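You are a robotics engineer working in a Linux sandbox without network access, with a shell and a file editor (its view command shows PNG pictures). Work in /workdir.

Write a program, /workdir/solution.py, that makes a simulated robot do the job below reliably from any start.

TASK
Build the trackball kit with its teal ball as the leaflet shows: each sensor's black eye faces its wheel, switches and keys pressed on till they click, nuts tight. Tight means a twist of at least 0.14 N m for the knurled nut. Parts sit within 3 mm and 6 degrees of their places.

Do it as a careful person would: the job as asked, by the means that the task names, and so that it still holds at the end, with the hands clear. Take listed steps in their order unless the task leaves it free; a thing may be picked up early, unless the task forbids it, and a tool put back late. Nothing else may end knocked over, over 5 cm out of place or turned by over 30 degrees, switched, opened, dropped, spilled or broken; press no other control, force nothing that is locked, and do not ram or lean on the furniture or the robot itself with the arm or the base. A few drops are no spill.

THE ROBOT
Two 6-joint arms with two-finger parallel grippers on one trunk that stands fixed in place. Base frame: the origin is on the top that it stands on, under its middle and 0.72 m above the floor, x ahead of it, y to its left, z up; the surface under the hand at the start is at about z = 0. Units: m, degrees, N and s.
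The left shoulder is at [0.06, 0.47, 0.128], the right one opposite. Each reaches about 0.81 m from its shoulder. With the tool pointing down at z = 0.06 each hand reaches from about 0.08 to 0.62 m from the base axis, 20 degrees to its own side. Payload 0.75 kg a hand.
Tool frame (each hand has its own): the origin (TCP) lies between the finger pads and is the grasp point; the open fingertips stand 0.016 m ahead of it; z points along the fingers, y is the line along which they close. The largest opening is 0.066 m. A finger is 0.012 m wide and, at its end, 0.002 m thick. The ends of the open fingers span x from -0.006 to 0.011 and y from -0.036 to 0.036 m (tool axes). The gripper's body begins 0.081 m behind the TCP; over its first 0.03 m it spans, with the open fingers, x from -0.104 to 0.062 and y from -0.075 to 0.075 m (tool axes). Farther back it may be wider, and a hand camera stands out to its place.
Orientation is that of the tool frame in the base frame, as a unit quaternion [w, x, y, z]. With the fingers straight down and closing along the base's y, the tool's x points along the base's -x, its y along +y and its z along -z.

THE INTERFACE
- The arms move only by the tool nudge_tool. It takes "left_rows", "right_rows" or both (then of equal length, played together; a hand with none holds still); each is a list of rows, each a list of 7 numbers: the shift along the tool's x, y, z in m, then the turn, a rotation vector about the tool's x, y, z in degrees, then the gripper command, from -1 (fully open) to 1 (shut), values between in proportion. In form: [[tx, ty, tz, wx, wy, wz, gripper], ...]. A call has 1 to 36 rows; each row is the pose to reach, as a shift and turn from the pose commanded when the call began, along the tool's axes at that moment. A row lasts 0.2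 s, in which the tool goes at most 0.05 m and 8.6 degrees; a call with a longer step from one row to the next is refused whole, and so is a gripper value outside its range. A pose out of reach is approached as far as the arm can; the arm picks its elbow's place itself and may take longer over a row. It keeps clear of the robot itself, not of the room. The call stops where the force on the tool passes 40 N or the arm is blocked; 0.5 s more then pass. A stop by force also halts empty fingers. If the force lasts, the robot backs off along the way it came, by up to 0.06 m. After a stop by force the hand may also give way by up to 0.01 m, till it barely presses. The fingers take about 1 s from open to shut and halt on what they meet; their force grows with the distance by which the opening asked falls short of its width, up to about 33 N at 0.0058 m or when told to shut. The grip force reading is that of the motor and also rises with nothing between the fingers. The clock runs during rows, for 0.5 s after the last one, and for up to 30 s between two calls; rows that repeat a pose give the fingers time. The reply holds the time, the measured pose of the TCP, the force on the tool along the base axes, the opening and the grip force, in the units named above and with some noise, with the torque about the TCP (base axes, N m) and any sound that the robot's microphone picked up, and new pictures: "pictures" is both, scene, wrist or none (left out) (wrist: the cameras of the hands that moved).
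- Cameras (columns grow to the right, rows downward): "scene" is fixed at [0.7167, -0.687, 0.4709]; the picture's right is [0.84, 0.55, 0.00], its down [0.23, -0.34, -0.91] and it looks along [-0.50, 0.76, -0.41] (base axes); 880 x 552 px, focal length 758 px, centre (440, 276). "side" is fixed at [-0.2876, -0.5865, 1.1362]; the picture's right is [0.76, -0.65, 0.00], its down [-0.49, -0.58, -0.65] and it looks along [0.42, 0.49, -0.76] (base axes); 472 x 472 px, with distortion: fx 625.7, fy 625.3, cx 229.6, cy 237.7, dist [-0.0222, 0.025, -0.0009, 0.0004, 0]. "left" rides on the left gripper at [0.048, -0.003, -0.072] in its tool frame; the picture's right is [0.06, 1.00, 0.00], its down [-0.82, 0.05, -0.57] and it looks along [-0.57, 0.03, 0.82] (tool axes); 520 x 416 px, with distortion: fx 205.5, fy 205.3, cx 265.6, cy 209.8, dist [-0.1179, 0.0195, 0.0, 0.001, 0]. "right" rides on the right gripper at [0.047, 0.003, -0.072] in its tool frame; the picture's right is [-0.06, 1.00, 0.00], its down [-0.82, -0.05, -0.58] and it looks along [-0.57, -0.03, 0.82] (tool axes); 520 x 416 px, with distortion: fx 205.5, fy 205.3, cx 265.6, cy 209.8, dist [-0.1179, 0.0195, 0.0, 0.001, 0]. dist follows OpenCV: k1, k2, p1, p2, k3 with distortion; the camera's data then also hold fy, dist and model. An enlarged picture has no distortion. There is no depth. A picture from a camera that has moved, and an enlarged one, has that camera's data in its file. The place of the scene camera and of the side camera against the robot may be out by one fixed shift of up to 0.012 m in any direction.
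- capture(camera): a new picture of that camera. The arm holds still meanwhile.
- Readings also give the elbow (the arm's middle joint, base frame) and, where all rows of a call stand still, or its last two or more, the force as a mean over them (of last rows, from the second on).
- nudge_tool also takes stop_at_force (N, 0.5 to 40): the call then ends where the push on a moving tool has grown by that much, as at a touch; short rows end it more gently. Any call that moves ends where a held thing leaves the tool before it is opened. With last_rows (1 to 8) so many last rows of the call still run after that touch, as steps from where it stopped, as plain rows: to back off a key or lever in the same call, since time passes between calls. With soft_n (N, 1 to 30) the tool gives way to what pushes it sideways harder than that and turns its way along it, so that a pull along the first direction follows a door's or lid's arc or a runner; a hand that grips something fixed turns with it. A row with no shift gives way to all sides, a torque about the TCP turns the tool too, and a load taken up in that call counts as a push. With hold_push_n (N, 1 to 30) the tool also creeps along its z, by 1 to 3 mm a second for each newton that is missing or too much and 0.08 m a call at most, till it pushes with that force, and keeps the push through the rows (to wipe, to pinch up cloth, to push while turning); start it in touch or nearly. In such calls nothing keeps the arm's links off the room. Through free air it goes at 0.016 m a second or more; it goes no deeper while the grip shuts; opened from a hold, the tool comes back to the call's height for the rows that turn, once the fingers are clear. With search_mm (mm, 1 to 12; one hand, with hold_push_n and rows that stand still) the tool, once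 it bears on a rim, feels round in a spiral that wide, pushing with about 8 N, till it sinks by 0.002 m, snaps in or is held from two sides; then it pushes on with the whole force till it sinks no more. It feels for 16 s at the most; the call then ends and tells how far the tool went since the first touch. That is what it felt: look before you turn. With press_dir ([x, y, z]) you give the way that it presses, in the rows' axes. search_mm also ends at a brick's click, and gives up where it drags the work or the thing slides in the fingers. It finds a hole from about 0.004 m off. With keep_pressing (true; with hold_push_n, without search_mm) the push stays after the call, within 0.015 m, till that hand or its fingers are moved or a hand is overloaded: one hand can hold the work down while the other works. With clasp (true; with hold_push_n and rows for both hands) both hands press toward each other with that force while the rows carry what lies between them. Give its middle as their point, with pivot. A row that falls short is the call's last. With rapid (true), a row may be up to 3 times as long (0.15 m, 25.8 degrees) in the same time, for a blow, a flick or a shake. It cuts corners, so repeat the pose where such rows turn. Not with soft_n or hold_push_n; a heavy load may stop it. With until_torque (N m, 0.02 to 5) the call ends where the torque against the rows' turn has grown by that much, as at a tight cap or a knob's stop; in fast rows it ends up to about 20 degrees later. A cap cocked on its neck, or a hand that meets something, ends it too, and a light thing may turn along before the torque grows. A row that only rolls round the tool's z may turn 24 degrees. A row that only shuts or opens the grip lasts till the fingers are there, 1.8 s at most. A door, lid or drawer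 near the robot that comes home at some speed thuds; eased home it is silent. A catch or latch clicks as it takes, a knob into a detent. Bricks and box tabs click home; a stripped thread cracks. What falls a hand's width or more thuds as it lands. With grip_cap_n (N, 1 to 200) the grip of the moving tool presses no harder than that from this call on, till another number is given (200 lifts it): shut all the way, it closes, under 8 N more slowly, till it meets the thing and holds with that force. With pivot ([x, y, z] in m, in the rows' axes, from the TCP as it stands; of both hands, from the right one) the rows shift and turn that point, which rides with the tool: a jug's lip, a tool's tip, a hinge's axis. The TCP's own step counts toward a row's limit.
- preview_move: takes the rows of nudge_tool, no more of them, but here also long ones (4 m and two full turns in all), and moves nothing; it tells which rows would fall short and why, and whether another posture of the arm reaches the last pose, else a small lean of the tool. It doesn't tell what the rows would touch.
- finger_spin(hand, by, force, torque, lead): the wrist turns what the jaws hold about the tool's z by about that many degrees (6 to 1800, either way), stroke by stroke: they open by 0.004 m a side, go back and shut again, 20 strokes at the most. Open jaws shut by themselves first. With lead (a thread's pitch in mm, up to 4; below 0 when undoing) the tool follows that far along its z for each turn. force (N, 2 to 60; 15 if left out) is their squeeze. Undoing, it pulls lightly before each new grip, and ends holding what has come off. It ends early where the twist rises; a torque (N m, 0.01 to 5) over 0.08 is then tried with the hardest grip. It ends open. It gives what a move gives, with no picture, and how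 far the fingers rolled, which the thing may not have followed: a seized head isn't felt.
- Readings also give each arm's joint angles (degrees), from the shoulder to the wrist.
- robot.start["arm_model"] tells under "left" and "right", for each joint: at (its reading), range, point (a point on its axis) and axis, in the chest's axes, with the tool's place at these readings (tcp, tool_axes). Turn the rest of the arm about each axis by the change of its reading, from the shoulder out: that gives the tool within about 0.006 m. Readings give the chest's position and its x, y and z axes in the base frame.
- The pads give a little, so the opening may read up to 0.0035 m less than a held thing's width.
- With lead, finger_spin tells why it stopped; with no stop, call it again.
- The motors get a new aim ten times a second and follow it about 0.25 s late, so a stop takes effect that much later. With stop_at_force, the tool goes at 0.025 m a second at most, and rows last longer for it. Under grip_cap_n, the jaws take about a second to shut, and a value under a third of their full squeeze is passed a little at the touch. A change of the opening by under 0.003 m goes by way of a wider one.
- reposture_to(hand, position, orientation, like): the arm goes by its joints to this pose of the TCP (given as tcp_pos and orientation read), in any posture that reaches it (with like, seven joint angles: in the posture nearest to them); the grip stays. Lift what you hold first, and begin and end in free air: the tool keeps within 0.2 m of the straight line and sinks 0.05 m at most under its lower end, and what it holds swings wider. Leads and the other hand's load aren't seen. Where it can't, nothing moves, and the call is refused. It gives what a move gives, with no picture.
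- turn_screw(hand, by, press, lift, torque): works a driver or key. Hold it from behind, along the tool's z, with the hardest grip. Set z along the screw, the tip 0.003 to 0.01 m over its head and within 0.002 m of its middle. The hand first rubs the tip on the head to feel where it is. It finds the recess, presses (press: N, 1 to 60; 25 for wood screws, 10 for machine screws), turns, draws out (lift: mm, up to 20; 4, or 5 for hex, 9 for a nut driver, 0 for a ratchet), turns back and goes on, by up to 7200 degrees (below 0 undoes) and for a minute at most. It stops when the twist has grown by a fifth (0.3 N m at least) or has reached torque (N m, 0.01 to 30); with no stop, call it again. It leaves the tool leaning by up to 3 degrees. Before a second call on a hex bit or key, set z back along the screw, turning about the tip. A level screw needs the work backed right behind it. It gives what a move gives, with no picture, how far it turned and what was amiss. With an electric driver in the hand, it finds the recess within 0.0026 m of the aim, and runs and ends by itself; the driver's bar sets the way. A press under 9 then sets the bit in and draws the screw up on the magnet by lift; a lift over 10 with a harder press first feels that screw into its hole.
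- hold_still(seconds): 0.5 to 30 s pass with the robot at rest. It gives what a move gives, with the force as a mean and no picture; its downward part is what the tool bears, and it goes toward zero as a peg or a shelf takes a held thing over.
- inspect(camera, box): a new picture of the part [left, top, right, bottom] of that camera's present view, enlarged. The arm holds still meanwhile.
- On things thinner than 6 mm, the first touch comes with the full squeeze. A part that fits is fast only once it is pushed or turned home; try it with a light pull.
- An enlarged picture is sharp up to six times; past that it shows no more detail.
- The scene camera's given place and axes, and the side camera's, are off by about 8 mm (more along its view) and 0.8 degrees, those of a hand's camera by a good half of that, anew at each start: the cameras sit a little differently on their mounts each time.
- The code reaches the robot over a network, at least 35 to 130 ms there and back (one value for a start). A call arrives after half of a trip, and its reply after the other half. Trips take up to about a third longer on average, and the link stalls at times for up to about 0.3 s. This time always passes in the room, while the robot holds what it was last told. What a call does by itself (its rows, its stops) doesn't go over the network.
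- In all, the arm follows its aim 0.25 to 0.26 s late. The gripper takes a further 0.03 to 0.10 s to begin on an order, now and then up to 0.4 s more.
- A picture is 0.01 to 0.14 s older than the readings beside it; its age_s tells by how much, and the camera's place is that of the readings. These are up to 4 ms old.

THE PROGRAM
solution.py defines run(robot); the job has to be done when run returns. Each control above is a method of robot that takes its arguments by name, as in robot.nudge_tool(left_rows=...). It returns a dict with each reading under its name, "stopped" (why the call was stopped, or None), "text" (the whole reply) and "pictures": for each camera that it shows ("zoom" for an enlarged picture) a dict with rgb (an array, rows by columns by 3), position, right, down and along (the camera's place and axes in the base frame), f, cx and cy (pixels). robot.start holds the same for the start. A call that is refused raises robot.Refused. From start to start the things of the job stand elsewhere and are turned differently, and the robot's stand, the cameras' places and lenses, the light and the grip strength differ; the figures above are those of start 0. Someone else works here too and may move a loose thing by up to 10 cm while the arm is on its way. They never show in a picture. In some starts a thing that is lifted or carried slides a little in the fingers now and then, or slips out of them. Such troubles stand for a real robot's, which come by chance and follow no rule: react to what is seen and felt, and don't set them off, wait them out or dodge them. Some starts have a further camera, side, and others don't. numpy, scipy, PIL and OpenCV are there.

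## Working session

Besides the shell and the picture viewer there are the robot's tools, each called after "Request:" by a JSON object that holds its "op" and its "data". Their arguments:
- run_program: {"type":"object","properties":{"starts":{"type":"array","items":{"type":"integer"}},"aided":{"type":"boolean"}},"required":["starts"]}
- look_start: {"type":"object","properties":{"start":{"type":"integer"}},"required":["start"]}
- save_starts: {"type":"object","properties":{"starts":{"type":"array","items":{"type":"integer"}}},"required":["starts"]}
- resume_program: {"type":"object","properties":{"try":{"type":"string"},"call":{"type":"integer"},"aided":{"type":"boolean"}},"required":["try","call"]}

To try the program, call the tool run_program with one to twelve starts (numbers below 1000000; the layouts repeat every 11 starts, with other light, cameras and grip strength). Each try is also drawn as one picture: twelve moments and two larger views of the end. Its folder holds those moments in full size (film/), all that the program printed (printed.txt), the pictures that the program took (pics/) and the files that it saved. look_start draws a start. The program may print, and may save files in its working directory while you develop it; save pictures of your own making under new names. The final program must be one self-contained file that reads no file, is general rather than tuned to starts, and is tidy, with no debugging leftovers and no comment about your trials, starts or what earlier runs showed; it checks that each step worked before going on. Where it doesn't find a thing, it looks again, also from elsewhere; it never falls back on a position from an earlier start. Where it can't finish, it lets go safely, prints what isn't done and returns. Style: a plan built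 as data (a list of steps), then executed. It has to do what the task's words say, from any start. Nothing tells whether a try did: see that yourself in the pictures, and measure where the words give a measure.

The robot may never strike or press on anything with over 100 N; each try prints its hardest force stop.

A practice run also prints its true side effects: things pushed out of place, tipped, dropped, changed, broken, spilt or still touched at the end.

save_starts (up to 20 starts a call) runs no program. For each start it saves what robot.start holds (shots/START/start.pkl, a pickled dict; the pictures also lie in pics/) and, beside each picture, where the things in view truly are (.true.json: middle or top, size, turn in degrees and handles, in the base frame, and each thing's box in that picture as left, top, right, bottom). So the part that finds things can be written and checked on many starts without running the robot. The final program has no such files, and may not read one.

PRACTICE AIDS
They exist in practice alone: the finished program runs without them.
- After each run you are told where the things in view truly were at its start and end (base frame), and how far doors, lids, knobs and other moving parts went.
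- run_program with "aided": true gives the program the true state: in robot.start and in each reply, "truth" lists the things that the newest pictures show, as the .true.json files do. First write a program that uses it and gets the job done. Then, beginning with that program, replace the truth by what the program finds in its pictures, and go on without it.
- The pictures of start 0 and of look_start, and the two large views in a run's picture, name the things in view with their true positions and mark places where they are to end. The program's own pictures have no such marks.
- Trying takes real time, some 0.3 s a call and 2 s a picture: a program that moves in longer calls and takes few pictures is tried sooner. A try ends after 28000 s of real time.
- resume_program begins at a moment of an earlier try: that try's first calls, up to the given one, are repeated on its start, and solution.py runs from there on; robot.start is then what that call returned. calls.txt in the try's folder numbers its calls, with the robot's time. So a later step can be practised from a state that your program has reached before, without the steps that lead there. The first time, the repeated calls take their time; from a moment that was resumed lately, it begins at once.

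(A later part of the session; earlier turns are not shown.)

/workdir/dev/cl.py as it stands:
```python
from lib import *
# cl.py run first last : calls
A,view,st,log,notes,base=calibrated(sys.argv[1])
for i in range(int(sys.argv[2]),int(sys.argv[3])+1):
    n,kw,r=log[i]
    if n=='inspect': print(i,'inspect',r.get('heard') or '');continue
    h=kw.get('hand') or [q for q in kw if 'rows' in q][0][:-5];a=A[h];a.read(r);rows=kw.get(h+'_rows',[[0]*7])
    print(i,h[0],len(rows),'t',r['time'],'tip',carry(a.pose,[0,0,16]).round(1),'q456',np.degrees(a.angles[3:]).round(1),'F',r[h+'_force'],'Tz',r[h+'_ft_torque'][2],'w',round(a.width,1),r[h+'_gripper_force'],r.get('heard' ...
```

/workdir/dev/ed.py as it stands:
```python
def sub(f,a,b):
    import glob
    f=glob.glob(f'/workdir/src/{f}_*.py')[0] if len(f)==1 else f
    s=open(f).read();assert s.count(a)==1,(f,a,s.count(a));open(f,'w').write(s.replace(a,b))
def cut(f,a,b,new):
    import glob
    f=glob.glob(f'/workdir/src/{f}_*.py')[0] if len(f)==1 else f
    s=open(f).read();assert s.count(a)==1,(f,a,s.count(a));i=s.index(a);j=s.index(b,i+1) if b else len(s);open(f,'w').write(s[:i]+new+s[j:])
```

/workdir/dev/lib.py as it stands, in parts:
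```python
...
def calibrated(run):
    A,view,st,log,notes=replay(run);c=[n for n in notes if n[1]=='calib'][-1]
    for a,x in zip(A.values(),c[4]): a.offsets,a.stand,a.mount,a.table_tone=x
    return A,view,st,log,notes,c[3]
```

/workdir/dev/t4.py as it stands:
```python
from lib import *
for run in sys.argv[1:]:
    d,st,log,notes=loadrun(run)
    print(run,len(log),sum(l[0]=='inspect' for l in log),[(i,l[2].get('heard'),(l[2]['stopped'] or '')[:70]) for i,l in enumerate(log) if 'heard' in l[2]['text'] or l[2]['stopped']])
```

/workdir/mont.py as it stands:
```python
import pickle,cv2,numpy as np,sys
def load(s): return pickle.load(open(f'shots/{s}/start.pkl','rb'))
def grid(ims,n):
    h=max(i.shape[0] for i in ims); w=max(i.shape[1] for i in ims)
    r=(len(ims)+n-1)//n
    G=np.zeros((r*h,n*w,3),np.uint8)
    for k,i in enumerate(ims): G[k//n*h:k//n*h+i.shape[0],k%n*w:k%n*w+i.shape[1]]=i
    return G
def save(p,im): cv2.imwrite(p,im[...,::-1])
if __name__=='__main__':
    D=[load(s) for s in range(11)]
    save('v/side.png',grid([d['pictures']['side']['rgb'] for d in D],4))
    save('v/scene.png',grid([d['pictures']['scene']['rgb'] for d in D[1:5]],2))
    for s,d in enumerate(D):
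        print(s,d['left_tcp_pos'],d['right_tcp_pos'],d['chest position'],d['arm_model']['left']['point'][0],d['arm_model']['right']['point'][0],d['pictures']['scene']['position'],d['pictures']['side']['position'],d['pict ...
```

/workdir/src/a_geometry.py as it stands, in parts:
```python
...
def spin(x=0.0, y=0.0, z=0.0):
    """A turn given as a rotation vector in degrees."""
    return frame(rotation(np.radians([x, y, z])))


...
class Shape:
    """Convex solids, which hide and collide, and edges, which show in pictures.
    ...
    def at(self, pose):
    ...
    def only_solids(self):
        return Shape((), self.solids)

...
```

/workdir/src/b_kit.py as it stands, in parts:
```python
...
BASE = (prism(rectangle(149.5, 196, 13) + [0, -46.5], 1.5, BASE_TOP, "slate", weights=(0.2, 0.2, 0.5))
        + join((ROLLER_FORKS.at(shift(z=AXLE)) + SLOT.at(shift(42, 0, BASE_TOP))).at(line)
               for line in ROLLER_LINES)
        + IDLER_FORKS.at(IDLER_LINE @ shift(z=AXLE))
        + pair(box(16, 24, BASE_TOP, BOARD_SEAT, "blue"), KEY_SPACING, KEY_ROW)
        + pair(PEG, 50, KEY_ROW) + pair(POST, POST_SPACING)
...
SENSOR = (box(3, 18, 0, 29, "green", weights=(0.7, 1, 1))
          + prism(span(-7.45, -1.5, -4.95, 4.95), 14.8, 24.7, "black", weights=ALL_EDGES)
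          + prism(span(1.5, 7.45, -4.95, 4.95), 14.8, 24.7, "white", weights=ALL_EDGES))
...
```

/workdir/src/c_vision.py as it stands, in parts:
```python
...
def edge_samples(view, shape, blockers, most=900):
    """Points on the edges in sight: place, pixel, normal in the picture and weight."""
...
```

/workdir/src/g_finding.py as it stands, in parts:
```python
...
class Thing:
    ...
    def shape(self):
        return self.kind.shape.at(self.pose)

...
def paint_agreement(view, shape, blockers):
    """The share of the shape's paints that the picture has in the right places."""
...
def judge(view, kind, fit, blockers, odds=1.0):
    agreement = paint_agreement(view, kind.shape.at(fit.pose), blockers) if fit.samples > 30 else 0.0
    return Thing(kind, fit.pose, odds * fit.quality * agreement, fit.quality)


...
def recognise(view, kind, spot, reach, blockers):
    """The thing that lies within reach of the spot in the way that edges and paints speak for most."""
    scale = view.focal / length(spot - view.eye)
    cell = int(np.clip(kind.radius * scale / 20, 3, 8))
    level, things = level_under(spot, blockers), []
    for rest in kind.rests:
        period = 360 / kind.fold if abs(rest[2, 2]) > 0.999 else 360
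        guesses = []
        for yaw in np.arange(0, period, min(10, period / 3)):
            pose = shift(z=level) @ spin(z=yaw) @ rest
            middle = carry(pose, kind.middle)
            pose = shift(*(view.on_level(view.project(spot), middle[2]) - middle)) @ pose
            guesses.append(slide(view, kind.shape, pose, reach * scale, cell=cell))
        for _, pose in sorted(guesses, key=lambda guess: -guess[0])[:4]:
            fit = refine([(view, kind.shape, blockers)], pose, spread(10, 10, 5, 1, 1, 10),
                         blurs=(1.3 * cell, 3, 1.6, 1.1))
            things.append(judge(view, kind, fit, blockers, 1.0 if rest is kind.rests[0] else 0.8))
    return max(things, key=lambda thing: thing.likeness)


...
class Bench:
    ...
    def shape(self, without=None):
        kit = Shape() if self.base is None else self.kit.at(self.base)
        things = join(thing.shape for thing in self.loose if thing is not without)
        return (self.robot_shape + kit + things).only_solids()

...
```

View /workdir/dev/v/a.png

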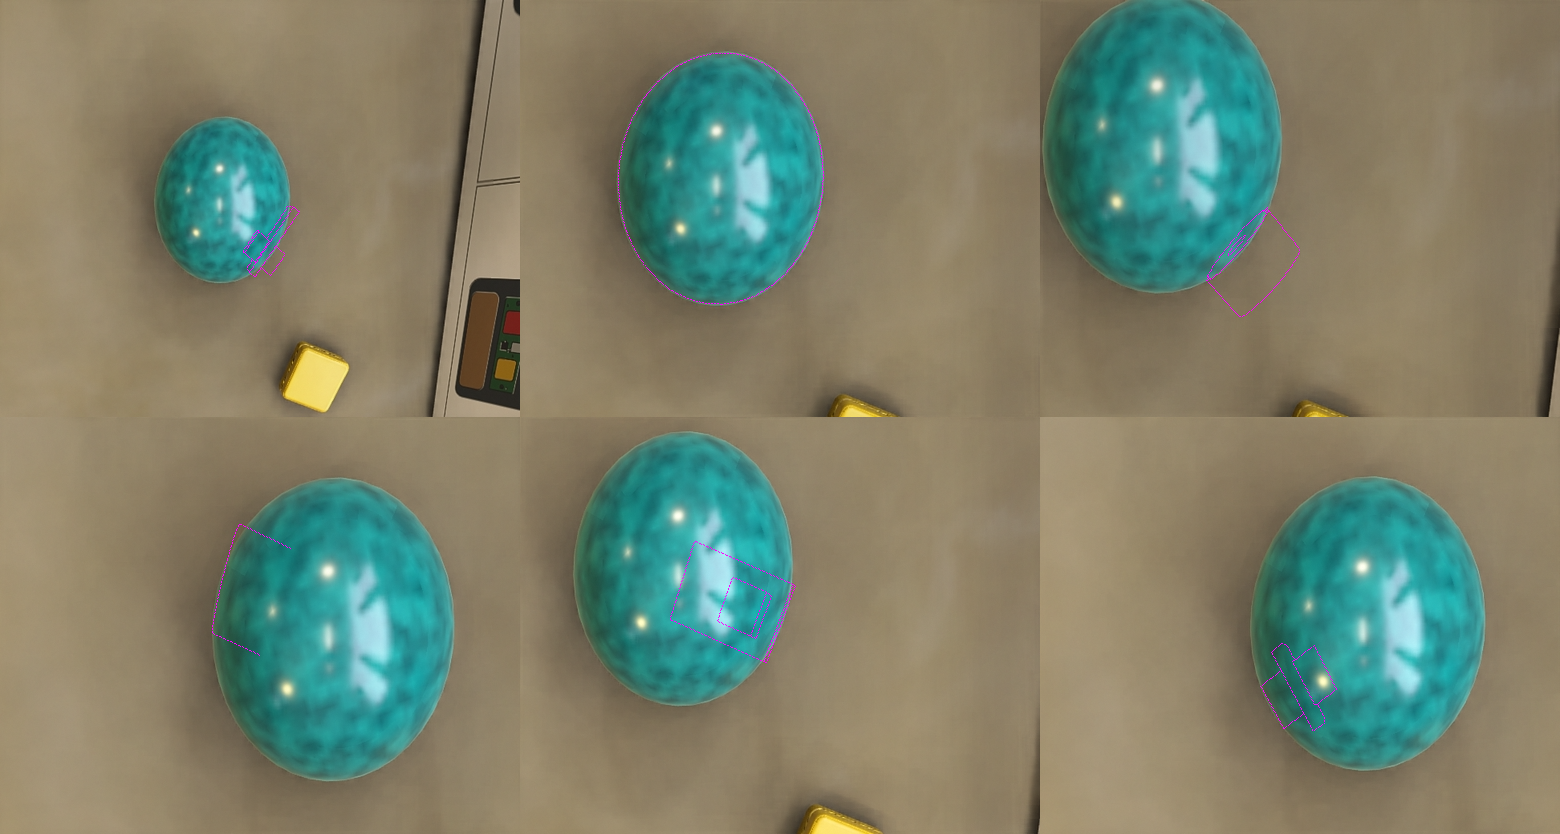

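```bash
cd /workdir/dev; python - <<'E'
from ed import *
sub('g','''            things.append(judge(view, kind, fit, blockers, 1.0 if rest is kind.rests[0] else 0.8))
''','''            in_sight = fit.samples / (len(edge_samples(view, kind.shape.at(fit.pose), Shape())[0]) + 1)
            odds = min(1.0, 1.6 * in_sight) * (1.0 if rest is kind.rests[0] else 0.8)
            things.append(judge(view, kind, fit, blockers, odds))
''')
E
python - <<'E'
from lib import *
for run in ['016_start101','016_start102','018_start100','018_start101','018_start105']:
    A,view,st,log,notes,base=calibrated(run);print(run,end=' ')
    for n in notes:
        if n[1]=='measure' and n[2]=='sensor':
            v=view(n[0]-1);bl=BASE.at(base).only_solids()
            print('z%d %.2f/%.2f'%(n[4][2,3],*[paint_agreement(v,SENSOR.at(n[4]@spin(z=t)),bl) for t in(0,180)]),end='; ')
    print()
E
```

```text
016_start101 z-1 0.85/0.27; z0 0.82/0.28; z-1 0.82/0.28; z14 0.89/0.29; z-1 0.74/0.27; z-1 0.82/0.38; z-1 0.83/0.41; z14 0.89/0.41; 
016_start102 z-1 0.78/0.31; z-1 0.83/0.40; z-1 0.81/0.46; z14 0.89/0.32; z8 0.80/0.32; z8 0.80/0.41; z8 0.78/0.47; z14 0.88/0.36; 
018_start100 z0 0.91/0.35; z0 0.94/0.38; z0 0.97/0.42; z16 0.91/0.34; z27 0.70/0.25; z27 0.66/0.25; z28 0.58/0.24; z6 0.53/0.60; z7 0.48/0.43; z6 0.53/0.59; z6 0.49/0.43; 
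018_start101 z0 0.86/0.28; z0 0.83/0.28; z0 0.82/0.28; z16 0.93/0.30; z0 0.75/0.28; z0 0.82/0.38; z0 0.82/0.43; z16 0.91/0.39; 
018_start105 z0 0.97/0.41; z0 0.97/0.42; z1 0.97/0.44; z15 0.97/0.40; z-1 0.77/0.28; z0 0.85/0.34; z0 0.89/0.37; z15 0.73/0.27; 
```

```bash
cd /workdir/dev; python t4.py 018_start100 018_start101 018_start105 016_start101 016_start102
```

```text
018_start100 1108 408 [(703, 'snap', ''), (741, 'snap', ''), (783, 'snap', ''), (824, 'snap', ''), (911, None, 'the arm has no room for the strokes'), (984, None, 'the arm has no room for the strokes')]
018_start101 858 268 [(437, 'snap', ''), (476, 'snap', ''), (511, 'snap', ''), (551, 'snap', ''), (639, None, 'the arm has no room for the strokes'), (709, None, 'the twist at the wrist rose to the torque asked for'), (798, 'thud', '')]
018_start105 1179 342 [(463, 'snap', ''), (465, 'pop', ''), (500, 'snap', ''), (543, 'snap', ''), (573, 'snap', ''), (613, 'snap', ''), (706, None, 'the arm has no room for the strokes'), (747, None, 'the twist at the wrist rose to the torque asked for')]
016_start101 507 191 [(451, 'snap', ''), (461, None, 'stopped in row 2 (right hand): the force on the tool passed its limit '), (494, 'snap', '')]
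016_start102 444 174 [(432, 'snap', '')]
```

```bash
cd /workdir/dev; python cl.py 018_start105 455 470;  python cl.py 018_start105 496 505; python lg.py 018_start105 "red switch" | tail -n +2 | cut -c1-2500
```

```text
455 inspect 
456 inspect 
457 r 1 t 693.1 tip [265.  -68.6  37.2] q456 [33.1 51.7 83.9] F [-0.6, 0.0, 3.2] Tz -0.08 w 12.9 33.5  
458 r 1 t 694.1 tip [265.7 -68.4  33.8] q456 [33.5 51.1 83.5] F [0.5, 1.5, 2.7] Tz 0.0 w 12.9 32.5  
459 r 1 t 695.1 tip [264.7 -68.1  30.7] q456 [33.5 50.4 83.1] F [1.2, 1.2, 2.5] Tz 0.04 w 12.9 32.8  
460 r 1 t 696.1 tip [265.2 -67.8  29.5] q456 [33.9 50.2 82.8] F [-0.9, 0.7, 3.8] Tz 0.0 w 12.9 32.4  
461 r 1 t 697.1 tip [265.5 -67.7  29.5] q456 [34.  50.2 82.6] F [-0.2, 0.5, 7.0] Tz -0.03 w 12.9 33.1  
462 r 1 t 698.1 tip [265.7 -67.4  29.2] q456 [34.1 50.  82.6] F [-0.1, -0.3, 8.8] Tz 0.05 w 12.9 32.9  
463 r 1 t 699.1 tip [265.7 -67.4  28.8] q456 [33.7 49.9 82.7] F [0.9, -0.7, 10.9] Tz 0.12 w 12.9 32.9 snap 
464 inspect 
465 r 1 t 700.6 tip [265.9 -67.5  29.3] q456 [33.6 50.  82.7] F [-1.6, -1.5, -0.4] Tz -0.01 w 12.9 32.4 pop 
466 r 1 t 701.8 tip [266.  -66.4  30.4] q456 [33.7 49.9 82.6] F [-1.2, -0.6, -1.5] Tz 0.02 w 27.8 0.0  
467 r 7 t 704.0 tip [269.6 -68.3  51.9] q456 [33.8 54.5 84.8] F [-0.1, 2.6, -1.7] Tz -0.02 w 27.8 0.1  
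468 r 4 t 705.5 tip [269.7 -68.2  68.3] q456 [32.8 56.9 86.8] F [1.2, 5.0, -1.8] Tz -0.1 w 27.8 0.0  
469 inspect 
470 inspect 
496 r 1 t 742.9 tip [325.6 -65.   36.8] q456 [-2.8 68.6 35.2] F [0.2, 1.3, 3.7] Tz -0.05 w 12.9 33.2  
497 r 1 t 743.9 tip [325.6 -64.6  34.5] q456 [-2.9 68.4 35.3] F [0.4, 0.3, 2.8] Tz 0.0 w 12.9 32.9  
498 r 1 t 744.8 tip [326.  -64.3  32.6] q456 [-2.9 68.2 35.4] F [-0.3, 1.0, 3.9] Tz -0.01 w 12.9 32.9  
499 r 1 t 745.8 tip [325.8 -64.2  32.3] q456 [-2.9 68.1 35.4] F [-1.5, -1.4, 3.9] Tz -0.06 w 12.9 33.1  
500 r 1 t 746.8 tip [325.3 -64.8  31.6] q456 [-3.1 68.3 35.4] F [-1.9, -2.3, 7.1] Tz -0.03 w 12.9 33.3 snap 
501 r 1 t 747.8 tip [325.3 -64.7  31.5] q456 [-3.  68.5 35.5] F [-4.0, -4.8, 7.8] Tz -0.14 w 12.9 33.5  
502 inspect 
503 r 1 t 749.2 tip [325.4 -64.7  31.8] q456 [-3.  68.5 35.5] F [0.1, -1.5, -0.6] Tz 0.03 w 12.9 33.3  
504 r 1 t 750.4 tip [325.3 -64.8  31.9] q456 [-3.  68.5 35.5] F [-0.4, -1.2, -1.3] Tz 0.01 w 28.2 0.1  
505 r 7 t 752.5 tip [326.2 -62.8  49.3] q456 [-1.9 70.5 34.4] F [3.6, 5.9, -0.2] Tz -0.07 w 28.2 0.1  
== red switch right c17 w14 g7.0 7.0  @431; meas 0.88 z2.1 [1.5 0.2 1.8 0.2 -0.8 0.5] @435; meas 0.86 z1.5 [-1.8 -0.9 -0.5 -0.7 0.0 0.1] @437; meas 0.90 z1.3 [1.0 1.5 -0.2 0.4 -0.1 -0.2] @443; grasp [0.9 -1.4 -1.6 -0.8 -0.3 0.1]; shut 12.9; load 0.88 [3.7 0.1 -0.8 -0.7 1.3 -0.6] @451; kit 0.66 [-0.5 -0.8 1.0 0.2 0.2 -0.5]; load 0.88 [3.9 0.1 -1.1 -0.6 1.5 -0.7] @456; kit 0.65 [0.2 0.3 0.3 0.1 0.2 0.1]; sink p0(0.2 -0.7 8.6); p0(0.9 -0.6 5.1); p0(-0.1 -0.2 2.0); p0(0.4 0.1 0.9); p2(0.8 0.2 0.8); p4(1.0 0.5 0.5); p6(0.9 0.5 0.1); load 0.85 [3.9 0.2 -1.0 -1.0 1.5 -0.6] @465; INFO left -0.0 snap; kit 0.67 [0.8 -0.6 -0.5 0.2 -0.4 0.6]; meas 0.90 z27.0 [0.2 0.2 2.9 -1.0 0.1 -0.8] @471; SEATED [0.2 0.2 2.9 -1.0 0.1 -0.8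]; 
```

Request:
{"op": "run_program", "data": {"starts": [220,221,222,223,224,225,226,227,228,229,230]}}

```text
start 220: the program ran to its end; ended at 1641 s after 1286 calls; force stops 0; side effects: none; picture: runs/022_start220/film.png
truly, at the start (base frame, m): trackball base middle [0.285, 0.037, 0.036], turned -89.0 degrees; slotted roller middle [0.225, 0.332, 0.032], turned -93.0 degrees; slotted roller middle [0.265, 0.33, 0.032], turned -93.0 degrees; idler roller middle [0.305, 0.336, 0.032], turned -93.0 degrees; wheel sensor middle [0.267, -0.078, 0.015], turned -75.0 degrees; wheel sensor middle [0.157, 0.335, 0.015], turned 139.0 degrees; top plate middle [0.398, 0.288, 0.008], turned -90.0 degrees; thumb wheel ring middle [0.489, 0.485, 0.005], turned 52.0 degrees; resin ball middle [0.352, -0.102, 0.026], turned -174.0 degrees; switch board middle [0.353, -0.278, 0.007], turned -15.0 degrees; wrist rest middle [0.075, -0.152, 0.012], turned 176.0 degrees; knurled nut middle [0.147, 0.266, 0.008], turned -159.0 degrees; knurled nut middle [0.481, 0.348, 0.008], turned -83.0 degrees; key switch middle [0.244, -0.217, 0.011], turned -164.0 degrees; key switch middle [0.288, 0.147, 0.011], turned 128.0 degrees; key cap middle [0.344, 0.186, 0.008], turned -106.0 degrees
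truly, at the end (base frame, m): trackball base middle [0.284, 0.035, 0.036], turned -90.0 degrees; slotted roller middle [0.322, 0.06, 0.035], turned 180.0 degrees; slotted roller middle [0.355, 0.026, 0.035], turned -90.0 degrees; idler roller middle [0.313, 0.018, 0.035], turned -44.0 degrees; wheel sensor middle [0.354, -0.007, 0.031], turned -90.0 degrees; wheel sensor middle [0.289, 0.06, 0.031], turned 180.0 degrees; top plate middle [0.331, 0.035, 0.056], turned -90.0 degrees; thumb wheel ring middle [0.331, 0.035, 0.062], turned -38.0 degrees; resin ball middle [0.33, 0.035, 0.056], turned -169.0 degrees; switch board middle [0.255, 0.036, 0.028], turned -90.0 degrees; wrist rest middle [0.209, 0.035, 0.028], turned -90.0 degrees; knurled nut middle [0.33, -0.022, 0.065], turned 127.0 degrees; knurled nut middle [0.331, 0.092, 0.065], turned -156.0 degrees; key switch middle [0.255, 0.064, 0.034], turned 90.0 degrees; key switch middle [0.255, 0.008, 0.034], turned 89.0 degrees; key cap middle [0.255, 0.064, 0.046], turned 180.0 degrees
setback: the nut is not where it was seen
setback: the wrist rest does not sit in its place
setback: the wrist rest does not sit in its place
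setback: the wrist rest does not sit in its place
setback: the wrist rest does not sit in its place
setback: the wrist rest does not sit in its place
not done: wrist rest

start 221: the program ran to its end; ended at 1099 s after 850 calls; force stops 0; side effects: none; picture: runs/022_start221/film.png
truly, at the start (base frame, m): trackball base middle [0.305, 0.0, 0.036], turned -90.0 degrees; slotted roller middle [0.237, 0.209, 0.032], turned -90.0 degrees; slotted roller middle [0.277, 0.209, 0.032], turned -90.0 degrees; idler roller middle [0.317, 0.218, 0.032], turned -90.0 degrees; wheel sensor middle [0.485, 0.217, 0.015], turned 40.0 degrees; wheel sensor middle [0.304, -0.205, 0.015], turned -85.0 degrees; top plate middle [0.495, 0.228, 0.008], turned 165.0 degrees; thumb wheel ring middle [0.438, 0.382, 0.005], turned 137.0 degrees; resin ball middle [0.406, -0.171, 0.033], turned -77.0 degrees; switch board middle [0.058, -0.144, 0.007], turned 117.0 degrees; wrist rest middle [0.4, -0.361, 0.012], turned 120.0 degrees; knurled nut middle [0.093, -0.034, 0.008], turned -136.0 degrees; knurled nut middle [0.129, 0.234, 0.008], turned 99.0 degrees; key switch middle [0.368, 0.16, 0.011], turned 178.0 degrees; key switch middle [0.281, -0.135, 0.011], turned -155.0 degrees; key cap middle [0.146, 0.007, 0.008], turned -122.0 degrees
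truly, at the end (base frame, m): trackball base middle [0.305, 0.0, 0.036], turned -90.0 degrees; slotted roller middle [0.343, 0.024, 0.035], turned 180.0 degrees; slotted roller middle [0.377, -0.011, 0.035], turned -90.0 degrees; idler roller middle [0.335, -0.018, 0.035], turned -45.0 degrees; wheel sensor middle [0.31, 0.024, 0.031], turned 180.0 degrees; wheel sensor middle [0.376, -0.043, 0.031], turned -90.0 degrees; top plate middle [0.495, 0.228, 0.008], turned 165.0 degrees; thumb wheel ring middle [0.438, 0.382, 0.005], turned 137.0 degrees; resin ball middle [0.205, -0.161, 0.026], turned 70.0 degrees; switch board middle [0.414, -0.24, 0.007], turned -25.0 degrees; wrist rest middle [0.4, -0.361, 0.012], turned 120.0 degrees; knurled nut middle [0.093, -0.034, 0.008], turned -136.0 degrees; knurled nut middle [0.129, 0.234, 0.008], turned 99.0 degrees; key switch middle [0.389, -0.228, 0.013], turned 154.0 degrees; key switch middle [0.439, -0.252, 0.013], turned -25.0 degrees; key cap middle [0.389, -0.228, 0.025], turned -116.0 degrees
setback: the base is not where it was seen
setback: the base is not where it was seen
setback: the base is not where it was seen
setback: the base is not where it was seen
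setback: the base is not where it was seen
not done: yellow key, top plate, first nut, second nut, ring, ball, wrist rest

start 222: the program ran to its end; ended at 1010 s after 655 calls; force stops 0; side effects: none; picture: runs/022_start222/film.png
truly, at the start (base frame, m): trackball base middle [0.295, -0.009, 0.036], turned -93.0 degrees; slotted roller middle [0.237, 0.235, 0.032], turned -83.0 degrees; slotted roller middle [0.276, 0.24, 0.032], turned -83.0 degrees; idler roller middle [0.315, 0.255, 0.032], turned -83.0 degrees; wheel sensor middle [0.32, 0.342, 0.015], turned 125.0 degrees; wheel sensor middle [0.182, 0.286, 0.015], turned 93.0 degrees; top plate middle [0.417, 0.164, 0.008], turned -86.0 degrees; thumb wheel ring middle [0.417, 0.353, 0.005], turned 33.0 degrees; resin ball middle [0.268, -0.189, 0.026], turned -94.0 degrees; switch board middle [0.126, -0.032, 0.007], turned -60.0 degrees; wrist rest middle [0.348, -0.181, 0.012], turned -83.0 degrees; knurled nut middle [0.124, 0.14, 0.008], turned 26.0 degrees; knurled nut middle [0.113, 0.085, 0.008], turned -105.0 degrees; key switch middle [0.241, -0.123, 0.011], turned 108.0 degrees; key switch middle [0.316, -0.295, 0.011], turned 102.0 degrees; key cap middle [0.493, -0.267, 0.008], turned 46.0 degrees
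truly, at the end (base frame, m): trackball base middle [0.317, -0.085, 0.036], turned -138.0 degrees; slotted roller middle [0.205, 0.043, 0.041], turned 1.0 degrees; slotted roller middle [0.358, -0.143, 0.035], turned -138.0 degrees; idler roller middle [0.194, 0.123, 0.035], turned 1.0 degrees; wheel sensor middle [0.334, -0.166, 0.031], turned -138.0 degrees; wheel sensor middle [0.338, -0.071, 0.031], turned 132.0 degrees; top plate middle [0.417, 0.164, 0.008], turned -86.0 degrees; thumb wheel ring middle [0.417, 0.353, 0.005], turned 33.0 degrees; resin ball middle [0.249, -0.198, 0.026], turned -136.0 degrees; switch board middle [0.126, -0.032, 0.007], turned -60.0 degrees; wrist rest middle [0.326, -0.234, 0.012], turned -48.0 degrees; knurled nut middle [0.124, 0.14, 0.008], turned 26.0 degrees; knurled nut middle [0.113, 0.085, 0.008], turned -105.0 degrees; key switch middle [0.24, -0.124, 0.011], turned 110.0 degrees; key switch middle [0.316, -0.295, 0.011], turned 102.0 degrees; key cap middle [0.493, -0.267, 0.008], turned 46.0 degrees
setback: the base is not where it was seen
setback: the slotted roller is not where it was seen
setback: the slotted roller is not where it was seen
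setback: the slotted roller is not where it was seen
setback: the slotted roller is not where it was seen
not done: second roller, idler, switch board, red switch, yellow switch, red key, yellow key, top plate, first nut, second nut, ring, ball, wrist rest

start 223: the program ran to its end; ended at 1668 s after 1285 calls; force stops 0; side effects: none; picture: runs/022_start223/film.png
truly, at the start (base frame, m): trackball base middle [0.283, -0.001, 0.036], turned -91.0 degrees; slotted roller middle [0.179, 0.233, 0.032], turned -81.0 degrees; slotted roller middle [0.218, 0.239, 0.032], turned -81.0 degrees; idler roller middle [0.256, 0.255, 0.032], turned -81.0 degrees; wheel sensor middle [0.295, -0.173, 0.015], turned 130.0 degrees; wheel sensor middle [0.374, 0.123, 0.025], turned 170.0 degrees; top plate middle [0.362, 0.18, 0.008], turned -90.0 degrees; thumb wheel ring middle [0.503, 0.271, 0.005], turned -142.0 degrees; resin ball middle [0.201, -0.17, 0.026], turned 60.0 degrees; switch board middle [0.046, -0.113, 0.007], turned 165.0 degrees; wrist rest middle [0.079, -0.258, 0.012], turned 154.0 degrees; knurled nut middle [0.396, 0.286, 0.008], turned 68.0 degrees; knurled nut middle [0.109, 0.103, 0.008], turned 0.0 degrees; key switch middle [0.407, 0.079, 0.011], turned -24.0 degrees; key switch middle [0.292, -0.119, 0.011], turned -35.0 degrees; key cap middle [0.39, -0.249, 0.008], turned 21.0 degrees
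truly, at the end (base frame, m): trackball base middle [0.28, -0.001, 0.036], turned -91.0 degrees; slotted roller middle [0.319, 0.023, 0.035], turned 179.0 degrees; slotted roller middle [0.351, -0.013, 0.035], turned -91.0 degrees; idler roller middle [0.309, -0.02, 0.035], turned -46.0 degrees; wheel sensor middle [0.286, 0.023, 0.031], turned 179.0 degrees; wheel sensor middle [0.35, -0.045, 0.031], turned -91.0 degrees; top plate middle [0.327, -0.003, 0.056], turned -91.0 degrees; thumb wheel ring middle [0.327, -0.002, 0.062], turned 141.0 degrees; resin ball middle [0.327, -0.002, 0.056], turned 53.0 degrees; switch board middle [0.25, -0.001, 0.028], turned -91.0 degrees; wrist rest middle [0.206, 0.0, 0.028], turned 89.0 degrees; knurled nut middle [0.328, 0.055, 0.065], turned 31.0 degrees; knurled nut middle [0.326, -0.059, 0.065], turned -62.0 degrees; key switch middle [0.251, 0.027, 0.034], turned -92.0 degrees; key switch middle [0.25, -0.029, 0.034], turned -1.0 degrees; key cap middle [0.251, 0.027, 0.046], turned -91.0 degrees
setback: the sensor is not where it was seen
setback: the wrist rest does not sit in its place
setback: the wrist rest does not sit in its place
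setback: the wrist rest does not sit in its place
setback: the wrist rest does not sit in its place
setback: the wrist rest does not sit in its place
not done: wrist rest

start 224: the program ran to its end; ended at 1113 s after 914 calls; force stops 5, the hardest at 52 N; side effects: none; picture: runs/022_start224/film.png
truly, at the start (base frame, m): trackball base middle [0.311, 0.08, 0.036], turned -90.0 degrees; slotted roller middle [0.234, 0.286, 0.032], turned -93.0 degrees; slotted roller middle [0.274, 0.284, 0.032], turned -93.0 degrees; idler roller middle [0.314, 0.292, 0.032], turned -93.0 degrees; wheel sensor middle [0.217, -0.032, 0.015], turned -172.0 degrees; wheel sensor middle [0.42, 0.368, 0.025], turned -24.0 degrees; top plate middle [0.44, 0.297, 0.008], turned -95.0 degrees; thumb wheel ring middle [0.288, 0.383, 0.005], turned 177.0 degrees; resin ball middle [0.332, -0.103, 0.026], turned 12.0 degrees; switch board middle [0.118, 0.122, 0.007], turned 88.0 degrees; wrist rest middle [0.408, -0.241, 0.012], turned -177.0 degrees; knurled nut middle [0.164, 0.21, 0.008], turned 144.0 degrees; knurled nut middle [0.609, 0.363, 0.008], turned 25.0 degrees; key switch middle [0.338, -0.042, 0.011], turned 12.0 degrees; key switch middle [0.439, 0.052, 0.011], turned 165.0 degrees; key cap middle [0.31, -0.17, 0.008], turned 155.0 degrees
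truly, at the end (base frame, m): trackball base middle [0.31, 0.081, 0.036], turned -89.0 degrees; slotted roller middle [0.347, 0.107, 0.035], turned -179.0 degrees; slotted roller middle [0.381, 0.074, 0.035], turned -89.0 degrees; idler roller middle [0.339, 0.065, 0.035], turned -44.0 degrees; wheel sensor middle [0.314, 0.106, 0.031], turned -179.0 degrees; wheel sensor middle [0.382, 0.041, 0.031], turned -89.0 degrees; top plate middle [0.356, 0.082, 0.056], turned -89.0 degrees; thumb wheel ring middle [0.288, 0.383, 0.005], turned 177.0 degrees; resin ball middle [0.332, -0.103, 0.026], turned 12.0 degrees; switch board middle [0.281, 0.08, 0.028], turned -89.0 degrees; wrist rest middle [0.408, -0.241, 0.012], turned -177.0 degrees; knurled nut middle [0.355, 0.139, 0.065], turned 123.0 degrees; knurled nut middle [0.609, 0.363, 0.008], turned 25.0 degrees; key switch middle [0.28, 0.108, 0.034], turned -179.0 degrees; key switch middle [0.281, 0.052, 0.034], turned 91.0 degrees; key cap middle [0.28, 0.108, 0.046], turned 91.0 degrees
setback: stopped in row 14 (left hand): the force on the tool passed its limit at 48 N (the readings are from after the stop); the commanded pose is now the measured one
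setback: stopped in row 20 (left hand): the force on the tool passed its limit at 52 N (the readings are from after the stop); the commanded pose is now the measured one
setback: stopped in row 20 (left hand): the force on the tool passed its limit at 40 N (the readings are from after the stop); the commanded pose is now the measured one
setback: stopped in row 1 (left hand): the force on the tool passed its limit at 40 N (the readings are from after the stop); the commanded pose is now the measured one
setback: stopped in row 20 (left hand): the force on the tool passed its limit at 47 N (the readings are from after the stop); the commanded pose is now the measured one
not done: second nut, ring, ball, wrist rest

start 225: the program ran to its end; ended at 1572 s after 1140 calls; force stops 0; side effects: none; picture: runs/022_start225/film.png
truly, at the start (base frame, m): trackball base middle [0.295, -0.015, 0.036], turned -90.0 degrees; slotted roller middle [0.244, 0.247, 0.032], turned -91.0 degrees; slotted roller middle [0.284, 0.246, 0.032], turned -91.0 degrees; idler roller middle [0.325, 0.255, 0.032], turned -91.0 degrees; wheel sensor middle [0.13, 0.267, 0.015], turned 73.0 degrees; wheel sensor middle [0.431, 0.013, 0.015], turned 171.0 degrees; top plate middle [0.473, 0.246, 0.008], turned -130.0 degrees; thumb wheel ring middle [0.284, 0.441, 0.005], turned 168.0 degrees; resin ball middle [0.1, -0.144, 0.026], turned -162.0 degrees; switch board middle [0.153, -0.219, 0.007], turned 7.0 degrees; wrist rest middle [0.404, -0.352, 0.012], turned 24.0 degrees; knurled nut middle [0.161, 0.26, 0.008], turned 34.0 degrees; knurled nut middle [0.231, 0.333, 0.008], turned -134.0 degrees; key switch middle [0.452, -0.069, 0.011], turned 55.0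 degrees; key switch middle [0.248, 0.106, 0.011], turned 139.0 degrees; key cap middle [0.118, 0.102, 0.008], turned 105.0 degrees
truly, at the end (base frame, m): trackball base middle [0.293, -0.014, 0.036], turned -90.0 degrees; slotted roller middle [0.331, 0.01, 0.035], turned -180.0 degrees; slotted roller middle [0.364, -0.024, 0.035], turned -90.0 degrees; idler roller middle [0.322, -0.032, 0.035], turned 135.0 degrees; wheel sensor middle [0.364, -0.056, 0.031], turned -90.0 degrees; wheel sensor middle [0.297, 0.01, 0.031], turned -180.0 degrees; top plate middle [0.34, -0.015, 0.056], turned -90.0 degrees; thumb wheel ring middle [0.34, -0.014, 0.062], turned -8.0 degrees; resin ball middle [0.339, -0.014, 0.056], turned 163.0 degrees; switch board middle [0.263, -0.015, 0.028], turned -89.0 degrees; wrist rest middle [0.218, -0.014, 0.028], turned 90.0 degrees; knurled nut middle [0.339, 0.043, 0.065], turned 6.0 degrees; knurled nut middle [0.339, -0.071, 0.065], turned 122.0 degrees; key switch middle [0.263, 0.013, 0.034], turned -179.0 degrees; key switch middle [0.264, -0.043, 0.034], turned 90.0 degrees; key cap middle [0.263, 0.013, 0.046], turned 90.0 degrees
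the trackball is built

start 226: the program ran to its end; ended at 1653 s after 1352 calls; force stops 0; side effects: none; picture: runs/022_start226/film.png
truly, at the start (base frame, m): trackball base middle [0.305, -0.035, 0.036], turned 1.0 degrees; slotted roller middle [0.246, 0.231, 0.032], turned -78.0 degrees; slotted roller middle [0.285, 0.239, 0.032], turned -78.0 degrees; idler roller middle [0.322, 0.257, 0.032], turned -78.0 degrees; wheel sensor middle [0.412, 0.353, 0.015], turned 27.0 degrees; wheel sensor middle [0.138, 0.087, 0.015], turned -47.0 degrees; top plate middle [0.101, 0.263, 0.008], turned -107.0 degrees; thumb wheel ring middle [0.368, 0.445, 0.005], turned 13.0 degrees; resin ball middle [0.293, -0.249, 0.026], turned 14.0 degrees; switch board middle [0.136, -0.22, 0.007], turned -19.0 degrees; wrist rest middle [0.425, -0.296, 0.012], turned 123.0 degrees; knurled nut middle [0.469, 0.192, 0.008], turned 115.0 degrees; knurled nut middle [0.214, 0.351, 0.008], turned -178.0 degrees; key switch middle [0.058, -0.049, 0.011], turned -59.0 degrees; key switch middle [0.344, -0.192, 0.011], turned -74.0 degrees; key cap middle [0.412, 0.196, 0.008], turned -133.0 degrees
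truly, at the end (base frame, m): trackball base middle [0.299, -0.028, 0.036], turned 0.0 degrees; slotted roller middle [0.275, 0.009, 0.035], turned -90.0 degrees; slotted roller middle [0.309, 0.043, 0.035], turned 0.0 degrees; idler roller middle [0.317, 0.002, 0.035], turned -135.0 degrees; wheel sensor middle [0.342, 0.043, 0.031], turned 0.0 degrees; wheel sensor middle [0.275, -0.023, 0.031], turned -91.0 degrees; top plate middle [0.3, 0.018, 0.056], turned 0.0 degrees; thumb wheel ring middle [0.301, 0.019, 0.062], turned -7.0 degrees; resin ball middle [0.3, 0.019, 0.056], turned 21.0 degrees; switch board middle [0.299, -0.057, 0.028], turned -1.0 degrees; wrist rest middle [0.299, -0.102, 0.028], turned 0.0 degrees; knurled nut middle [0.243, 0.019, 0.065], turned -176.0 degrees; knurled nut middle [0.357, 0.018, 0.065], turned 125.0 degrees; key switch middle [0.271, -0.057, 0.034], turned 89.0 degrees; key switch middle [0.327, -0.058, 0.034], turned 0.0 degrees; key cap middle [0.271, -0.057, 0.046], turned 179.0 degrees
setback: the red key is not where it was seen
setback: the wrist rest does not sit in its place
setback: the wrist rest does not sit in its place
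setback: the wrist rest does not sit in its place
setback: the wrist rest does not sit in its place
setback: the wrist rest does not sit in its place
not done: wrist rest

start 227: the program ran to its end; ended at 1966 s after 1354 calls; force stops 0; side effects: none; picture: runs/022_start227/film.png
truly, at the start (base frame, m): trackball base middle [0.331, 0.007, 0.036], turned -88.0 degrees; slotted roller middle [0.171, 0.223, 0.032], turned -54.0 degrees; slotted roller middle [0.203, 0.246, 0.032], turned -54.0 degrees; idler roller middle [0.23, 0.278, 0.032], turned -54.0 degrees; wheel sensor middle [0.255, -0.111, 0.015], turned 117.0 degrees; wheel sensor middle [0.404, 0.153, 0.025], turned 115.0 degrees; top plate middle [0.428, 0.209, 0.008], turned -89.0 degrees; thumb wheel ring middle [0.293, 0.427, 0.005], turned 28.0 degrees; resin ball middle [0.333, -0.139, 0.026], turned 134.0 degrees; switch board middle [0.126, -0.101, 0.007], turned -90.0 degrees; wrist rest middle [0.149, -0.242, 0.012], turned -62.0 degrees; knurled nut middle [0.191, -0.088, 0.008], turned -54.0 degrees; knurled nut middle [0.173, 0.371, 0.008], turned -156.0 degrees; key switch middle [0.179, 0.006, 0.011], turned 28.0 degrees; key switch middle [0.304, -0.222, 0.011], turned 93.0 degrees; key cap middle [0.437, -0.24, 0.008], turned 74.0 degrees
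truly, at the end (base frame, m): trackball base middle [0.329, 0.005, 0.036], turned -89.0 degrees; slotted roller middle [0.401, -0.004, 0.035], turned -89.0 degrees; slotted roller middle [0.366, 0.03, 0.035], turned -178.0 degrees; idler roller middle [0.359, -0.012, 0.035], turned -44.0 degrees; wheel sensor middle [0.401, -0.036, 0.031], turned -89.0 degrees; wheel sensor middle [0.334, 0.029, 0.031], turned -179.0 degrees; top plate middle [0.376, 0.005, 0.056], turned -89.0 degrees; thumb wheel ring middle [0.377, 0.005, 0.062], turned -142.0 degrees; resin ball middle [0.376, 0.006, 0.056], turned 146.0 degrees; switch board middle [0.3, 0.005, 0.028], turned -89.0 degrees; wrist rest middle [0.149, -0.242, 0.012], turned -62.0 degrees; knurled nut middle [0.375, 0.063, 0.065], turned -62.0 degrees; knurled nut middle [0.377, -0.051, 0.065], turned 9.0 degrees; key switch middle [0.3, 0.033, 0.034], turned 0.0 degrees; key switch middle [0.301, -0.023, 0.034], turned -179.0 degrees; key cap middle [0.3, 0.033, 0.046], turned 1.0 degrees
setback: the wrist rest is not where it was seen
setback: no hand can get hold of the wrist rest
setback: no hand can get hold of the wrist rest
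setback: no hand can get hold of the wrist rest
setback: no hand can get hold of the wrist rest
not done: wrist rest

start 228: the program ran to its end; ended at 2660 s after 1926 calls; force stops 0; side effects: none; picture: runs/022_start228/film.png
truly, at the start (base frame, m): trackball base middle [0.305, -0.02, 0.036], turned -87.0 degrees; slotted roller middle [0.209, 0.185, 0.032], turned -76.0 degrees; slotted roller middle [0.248, 0.194, 0.032], turned -76.0 degrees; idler roller middle [0.285, 0.213, 0.032], turned -76.0 degrees; wheel sensor middle [0.436, 0.062, 0.015], turned 124.0 degrees; wheel sensor middle [0.393, 0.323, 0.015], turned -138.0 degrees; top plate middle [0.447, 0.214, 0.008], turned -107.0 degrees; thumb wheel ring middle [0.367, 0.394, 0.005], turned 23.0 degrees; resin ball middle [0.428, -0.17, 0.033], turned -85.0 degrees; switch board middle [0.147, -0.085, 0.007], turned 78.0 degrees; wrist rest middle [0.135, -0.218, 0.012], turned 156.0 degrees; knurled nut middle [0.083, 0.139, 0.008], turned 29.0 degrees; knurled nut middle [0.142, 0.153, 0.008], turned -144.0 degrees; key switch middle [0.406, -0.24, 0.011], turned 127.0 degrees; key switch middle [0.475, -0.052, 0.011], turned -141.0 degrees; key cap middle [0.465, -0.313, 0.008], turned -52.0 degrees
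truly, at the end (base frame, m): trackball base middle [0.302, -0.083, 0.036], turned -114.0 degrees; slotted roller middle [0.346, -0.075, 0.035], turned 156.0 degrees; slotted roller middle [0.363, -0.12, 0.035], turned -115.0 degrees; idler roller middle [0.321, -0.111, 0.035], turned -69.0 degrees; wheel sensor middle [0.317, -0.062, 0.031], turned 156.0 degrees; wheel sensor middle [0.35, -0.15, 0.031], turned -114.0 degrees; top plate middle [0.345, -0.102, 0.056], turned -114.0 degrees; thumb wheel ring middle [0.344, -0.102, 0.062], turned -62.0 degrees; resin ball middle [0.344, -0.102, 0.056], turned -41.0 degrees; switch board middle [0.275, -0.071, 0.028], turned -114.0 degrees; wrist rest middle [0.135, -0.218, 0.012], turned 156.0 degrees; knurled nut middle [0.321, -0.154, 0.065], turned -22.0 degrees; knurled nut middle [0.368, -0.05, 0.065], turned 156.0 degrees; key switch middle [0.287, -0.045, 0.034], turned 156.0 degrees; key switch middle [0.264, -0.096, 0.034], turned -24.0 degrees; key cap middle [0.287, -0.045, 0.046], turned 156.0 degrees
setback: no hand can get hold of the slotted roller
setback: the base is not where it was seen
setback: no hand can get hold of the idler
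setback: no hand can get hold of the yellow switch
setback: no hand can get hold of the yellow switch
setback: the nut is not where it was seen
setback: no hand can get hold of the wrist rest
setback: no hand can get hold of the wrist rest
setback: no hand can get hold of the wrist rest
setback: no hand can get hold of the wrist rest
setback: no hand can get hold of the wrist rest
not done: wrist rest

start 229: the program ran to its end; ended at 1692 s after 1367 calls; force stops 0; side effects: none; picture: runs/022_start229/film.png
truly, at the start (base frame, m): trackball base middle [0.355, 0.078, 0.036], turned 176.0 degrees; slotted roller middle [0.217, 0.301, 0.032], turned -90.0 degrees; slotted roller middle [0.257, 0.301, 0.032], turned -90.0 degrees; idler roller middle [0.297, 0.31, 0.032], turned -90.0 degrees; wheel sensor middle [0.178, 0.309, 0.015], turned 102.0 degrees; wheel sensor middle [0.489, 0.365, 0.015], turned 36.0 degrees; top plate middle [0.389, 0.294, 0.008], turned -84.0 degrees; thumb wheel ring middle [0.499, 0.476, 0.005], turned 44.0 degrees; resin ball middle [0.427, -0.137, 0.026], turned 145.0 degrees; switch board middle [0.181, -0.089, 0.007], turned 85.0 degrees; wrist rest middle [0.32, -0.196, 0.012], turned 91.0 degrees; knurled nut middle [0.309, 0.505, 0.008], turned 101.0 degrees; key switch middle [0.139, -0.006, 0.011], turned 129.0 degrees; key switch middle [0.164, 0.146, 0.011], turned 115.0 degrees; key cap middle [0.232, 0.155, 0.008], turned 146.0 degrees; key cap middle [0.388, -0.242, 0.008], turned -130.0 degrees
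truly, at the end (base frame, m): trackball base middle [0.353, 0.08, 0.036], turned 176.0 degrees; slotted roller middle [0.374, 0.041, 0.035], turned 86.0 degrees; slotted roller middle [0.338, 0.01, 0.035], turned 176.0 degrees; idler roller middle [0.334, 0.053, 0.035], turned -139.0 degrees; wheel sensor middle [0.306, 0.012, 0.031], turned 176.0 degrees; top plate middle [0.35, 0.034, 0.056], turned -4.0 degrees; thumb wheel ring middle [0.349, 0.033, 0.062], turned 34.0 degrees; resin ball middle [0.349, 0.034, 0.056], turned 159.0 degrees; switch board middle [0.355, 0.109, 0.028], turned 176.0 degrees; wrist rest middle [0.358, 0.155, 0.028], turned -4.0 degrees; knurled nut middle [0.293, 0.038, 0.065], turned 176.0 degrees; knurled nut middle [0.406, 0.029, 0.065], turned 31.0 degrees; key switch middle [0.383, 0.107, 0.034], turned 175.0 degrees; key switch middle [0.327, 0.111, 0.034], turned 86.0 degrees; key cap middle [0.383, 0.107, 0.046], turned 176.0 degrees; key cap middle [0.327, 0.111, 0.046], turned -94.0 degrees
setback: the first nut does not sit in its place
setback: the ring does not sit in its place
setback: the wrist rest is not where it was seen
setback: the wrist rest does not sit in its place
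setback: the wrist rest does not sit in its place
setback: the wrist rest does not sit in its place
setback: the wrist rest does not sit in its place
not done: wrist rest

start 230: the program ran to its end; ended at 1694 s after 1251 calls; force stops 2, the hardest at 40 N; side effects: pc leaflet was pushed out of place; picture: runs/022_start230/film.png
truly, at the start (base frame, m): trackball base middle [0.311, -0.02, 0.036], turned -90.0 degrees; slotted roller middle [0.192, 0.203, 0.032], turned -87.0 degrees; slotted roller middle [0.232, 0.204, 0.032], turned -87.0 degrees; idler roller middle [0.272, 0.216, 0.032], turned -87.0 degrees; wheel sensor middle [0.326, 0.271, 0.015], turned 20.0 degrees; wheel sensor middle [0.224, 0.371, 0.015], turned 164.0 degrees; top plate middle [0.424, 0.155, 0.008], turned -86.0 degrees; thumb wheel ring middle [0.488, 0.318, 0.005], turned -4.0 degrees; resin ball middle [0.282, -0.154, 0.026], turned -158.0 degrees; switch board middle [0.225, -0.296, 0.007], turned -155.0 degrees; wrist rest middle [0.055, -0.206, 0.012], turned 38.0 degrees; knurled nut middle [0.324, 0.329, 0.008], turned 92.0 degrees; knurled nut middle [0.074, -0.001, 0.008], turned -120.0 degrees; key switch middle [0.176, 0.044, 0.011], turned -90.0 degrees; key switch middle [0.323, 0.093, 0.011], turned 81.0 degrees; key cap middle [0.345, -0.19, 0.008], turned -7.0 degrees
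truly, at the end (base frame, m): trackball base middle [0.308, -0.021, 0.036], turned -91.0 degrees; slotted roller middle [0.346, 0.003, 0.035], turned 180.0 degrees; slotted roller middle [0.378, -0.03, 0.035], turned -91.0 degrees; idler roller middle [0.337, -0.039, 0.035], turned 134.0 degrees; wheel sensor middle [0.379, -0.063, 0.031], turned -91.0 degrees; wheel sensor middle [0.313, 0.004, 0.031], turned 179.0 degrees; top plate middle [0.354, -0.022, 0.056], turned -90.0 degrees; thumb wheel ring middle [0.354, -0.022, 0.062], turned -113.0 degrees; resin ball middle [0.354, -0.021, 0.056], turned -166.0 degrees; switch board middle [0.279, -0.021, 0.028], turned -91.0 degrees; wrist rest middle [0.055, -0.206, 0.012], turned 38.0 degrees; knurled nut middle [0.355, 0.036, 0.065], turned 43.0 degrees; knurled nut middle [0.354, -0.078, 0.065], turned -122.0 degrees; key switch middle [0.279, 0.007, 0.034], turned -91.0 degrees; key switch middle [0.278, -0.049, 0.034], turned 89.0 degrees; key cap middle [0.279, 0.007, 0.046], turned -1.0 degrees
setback: the nut is not where it was seen
setback: stopped in row 8 (right hand): the force on the tool passed its limit at 40 N (the readings are from after the stop); the commanded pose is now the measured one
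setback: stopped in row 5 (right hand): the force on the tool passed its limit at 40 N (the readings are from after the stop); the commanded pose is now the measured one
setback: the ball does not sit in its place
setback: no hand can get hold of the teal ball
setback: no hand can get hold of the teal ball
setback: no hand can get hold of the teal ball
setback: no hand can get hold of the teal ball
not done: ball, wrist rest
```

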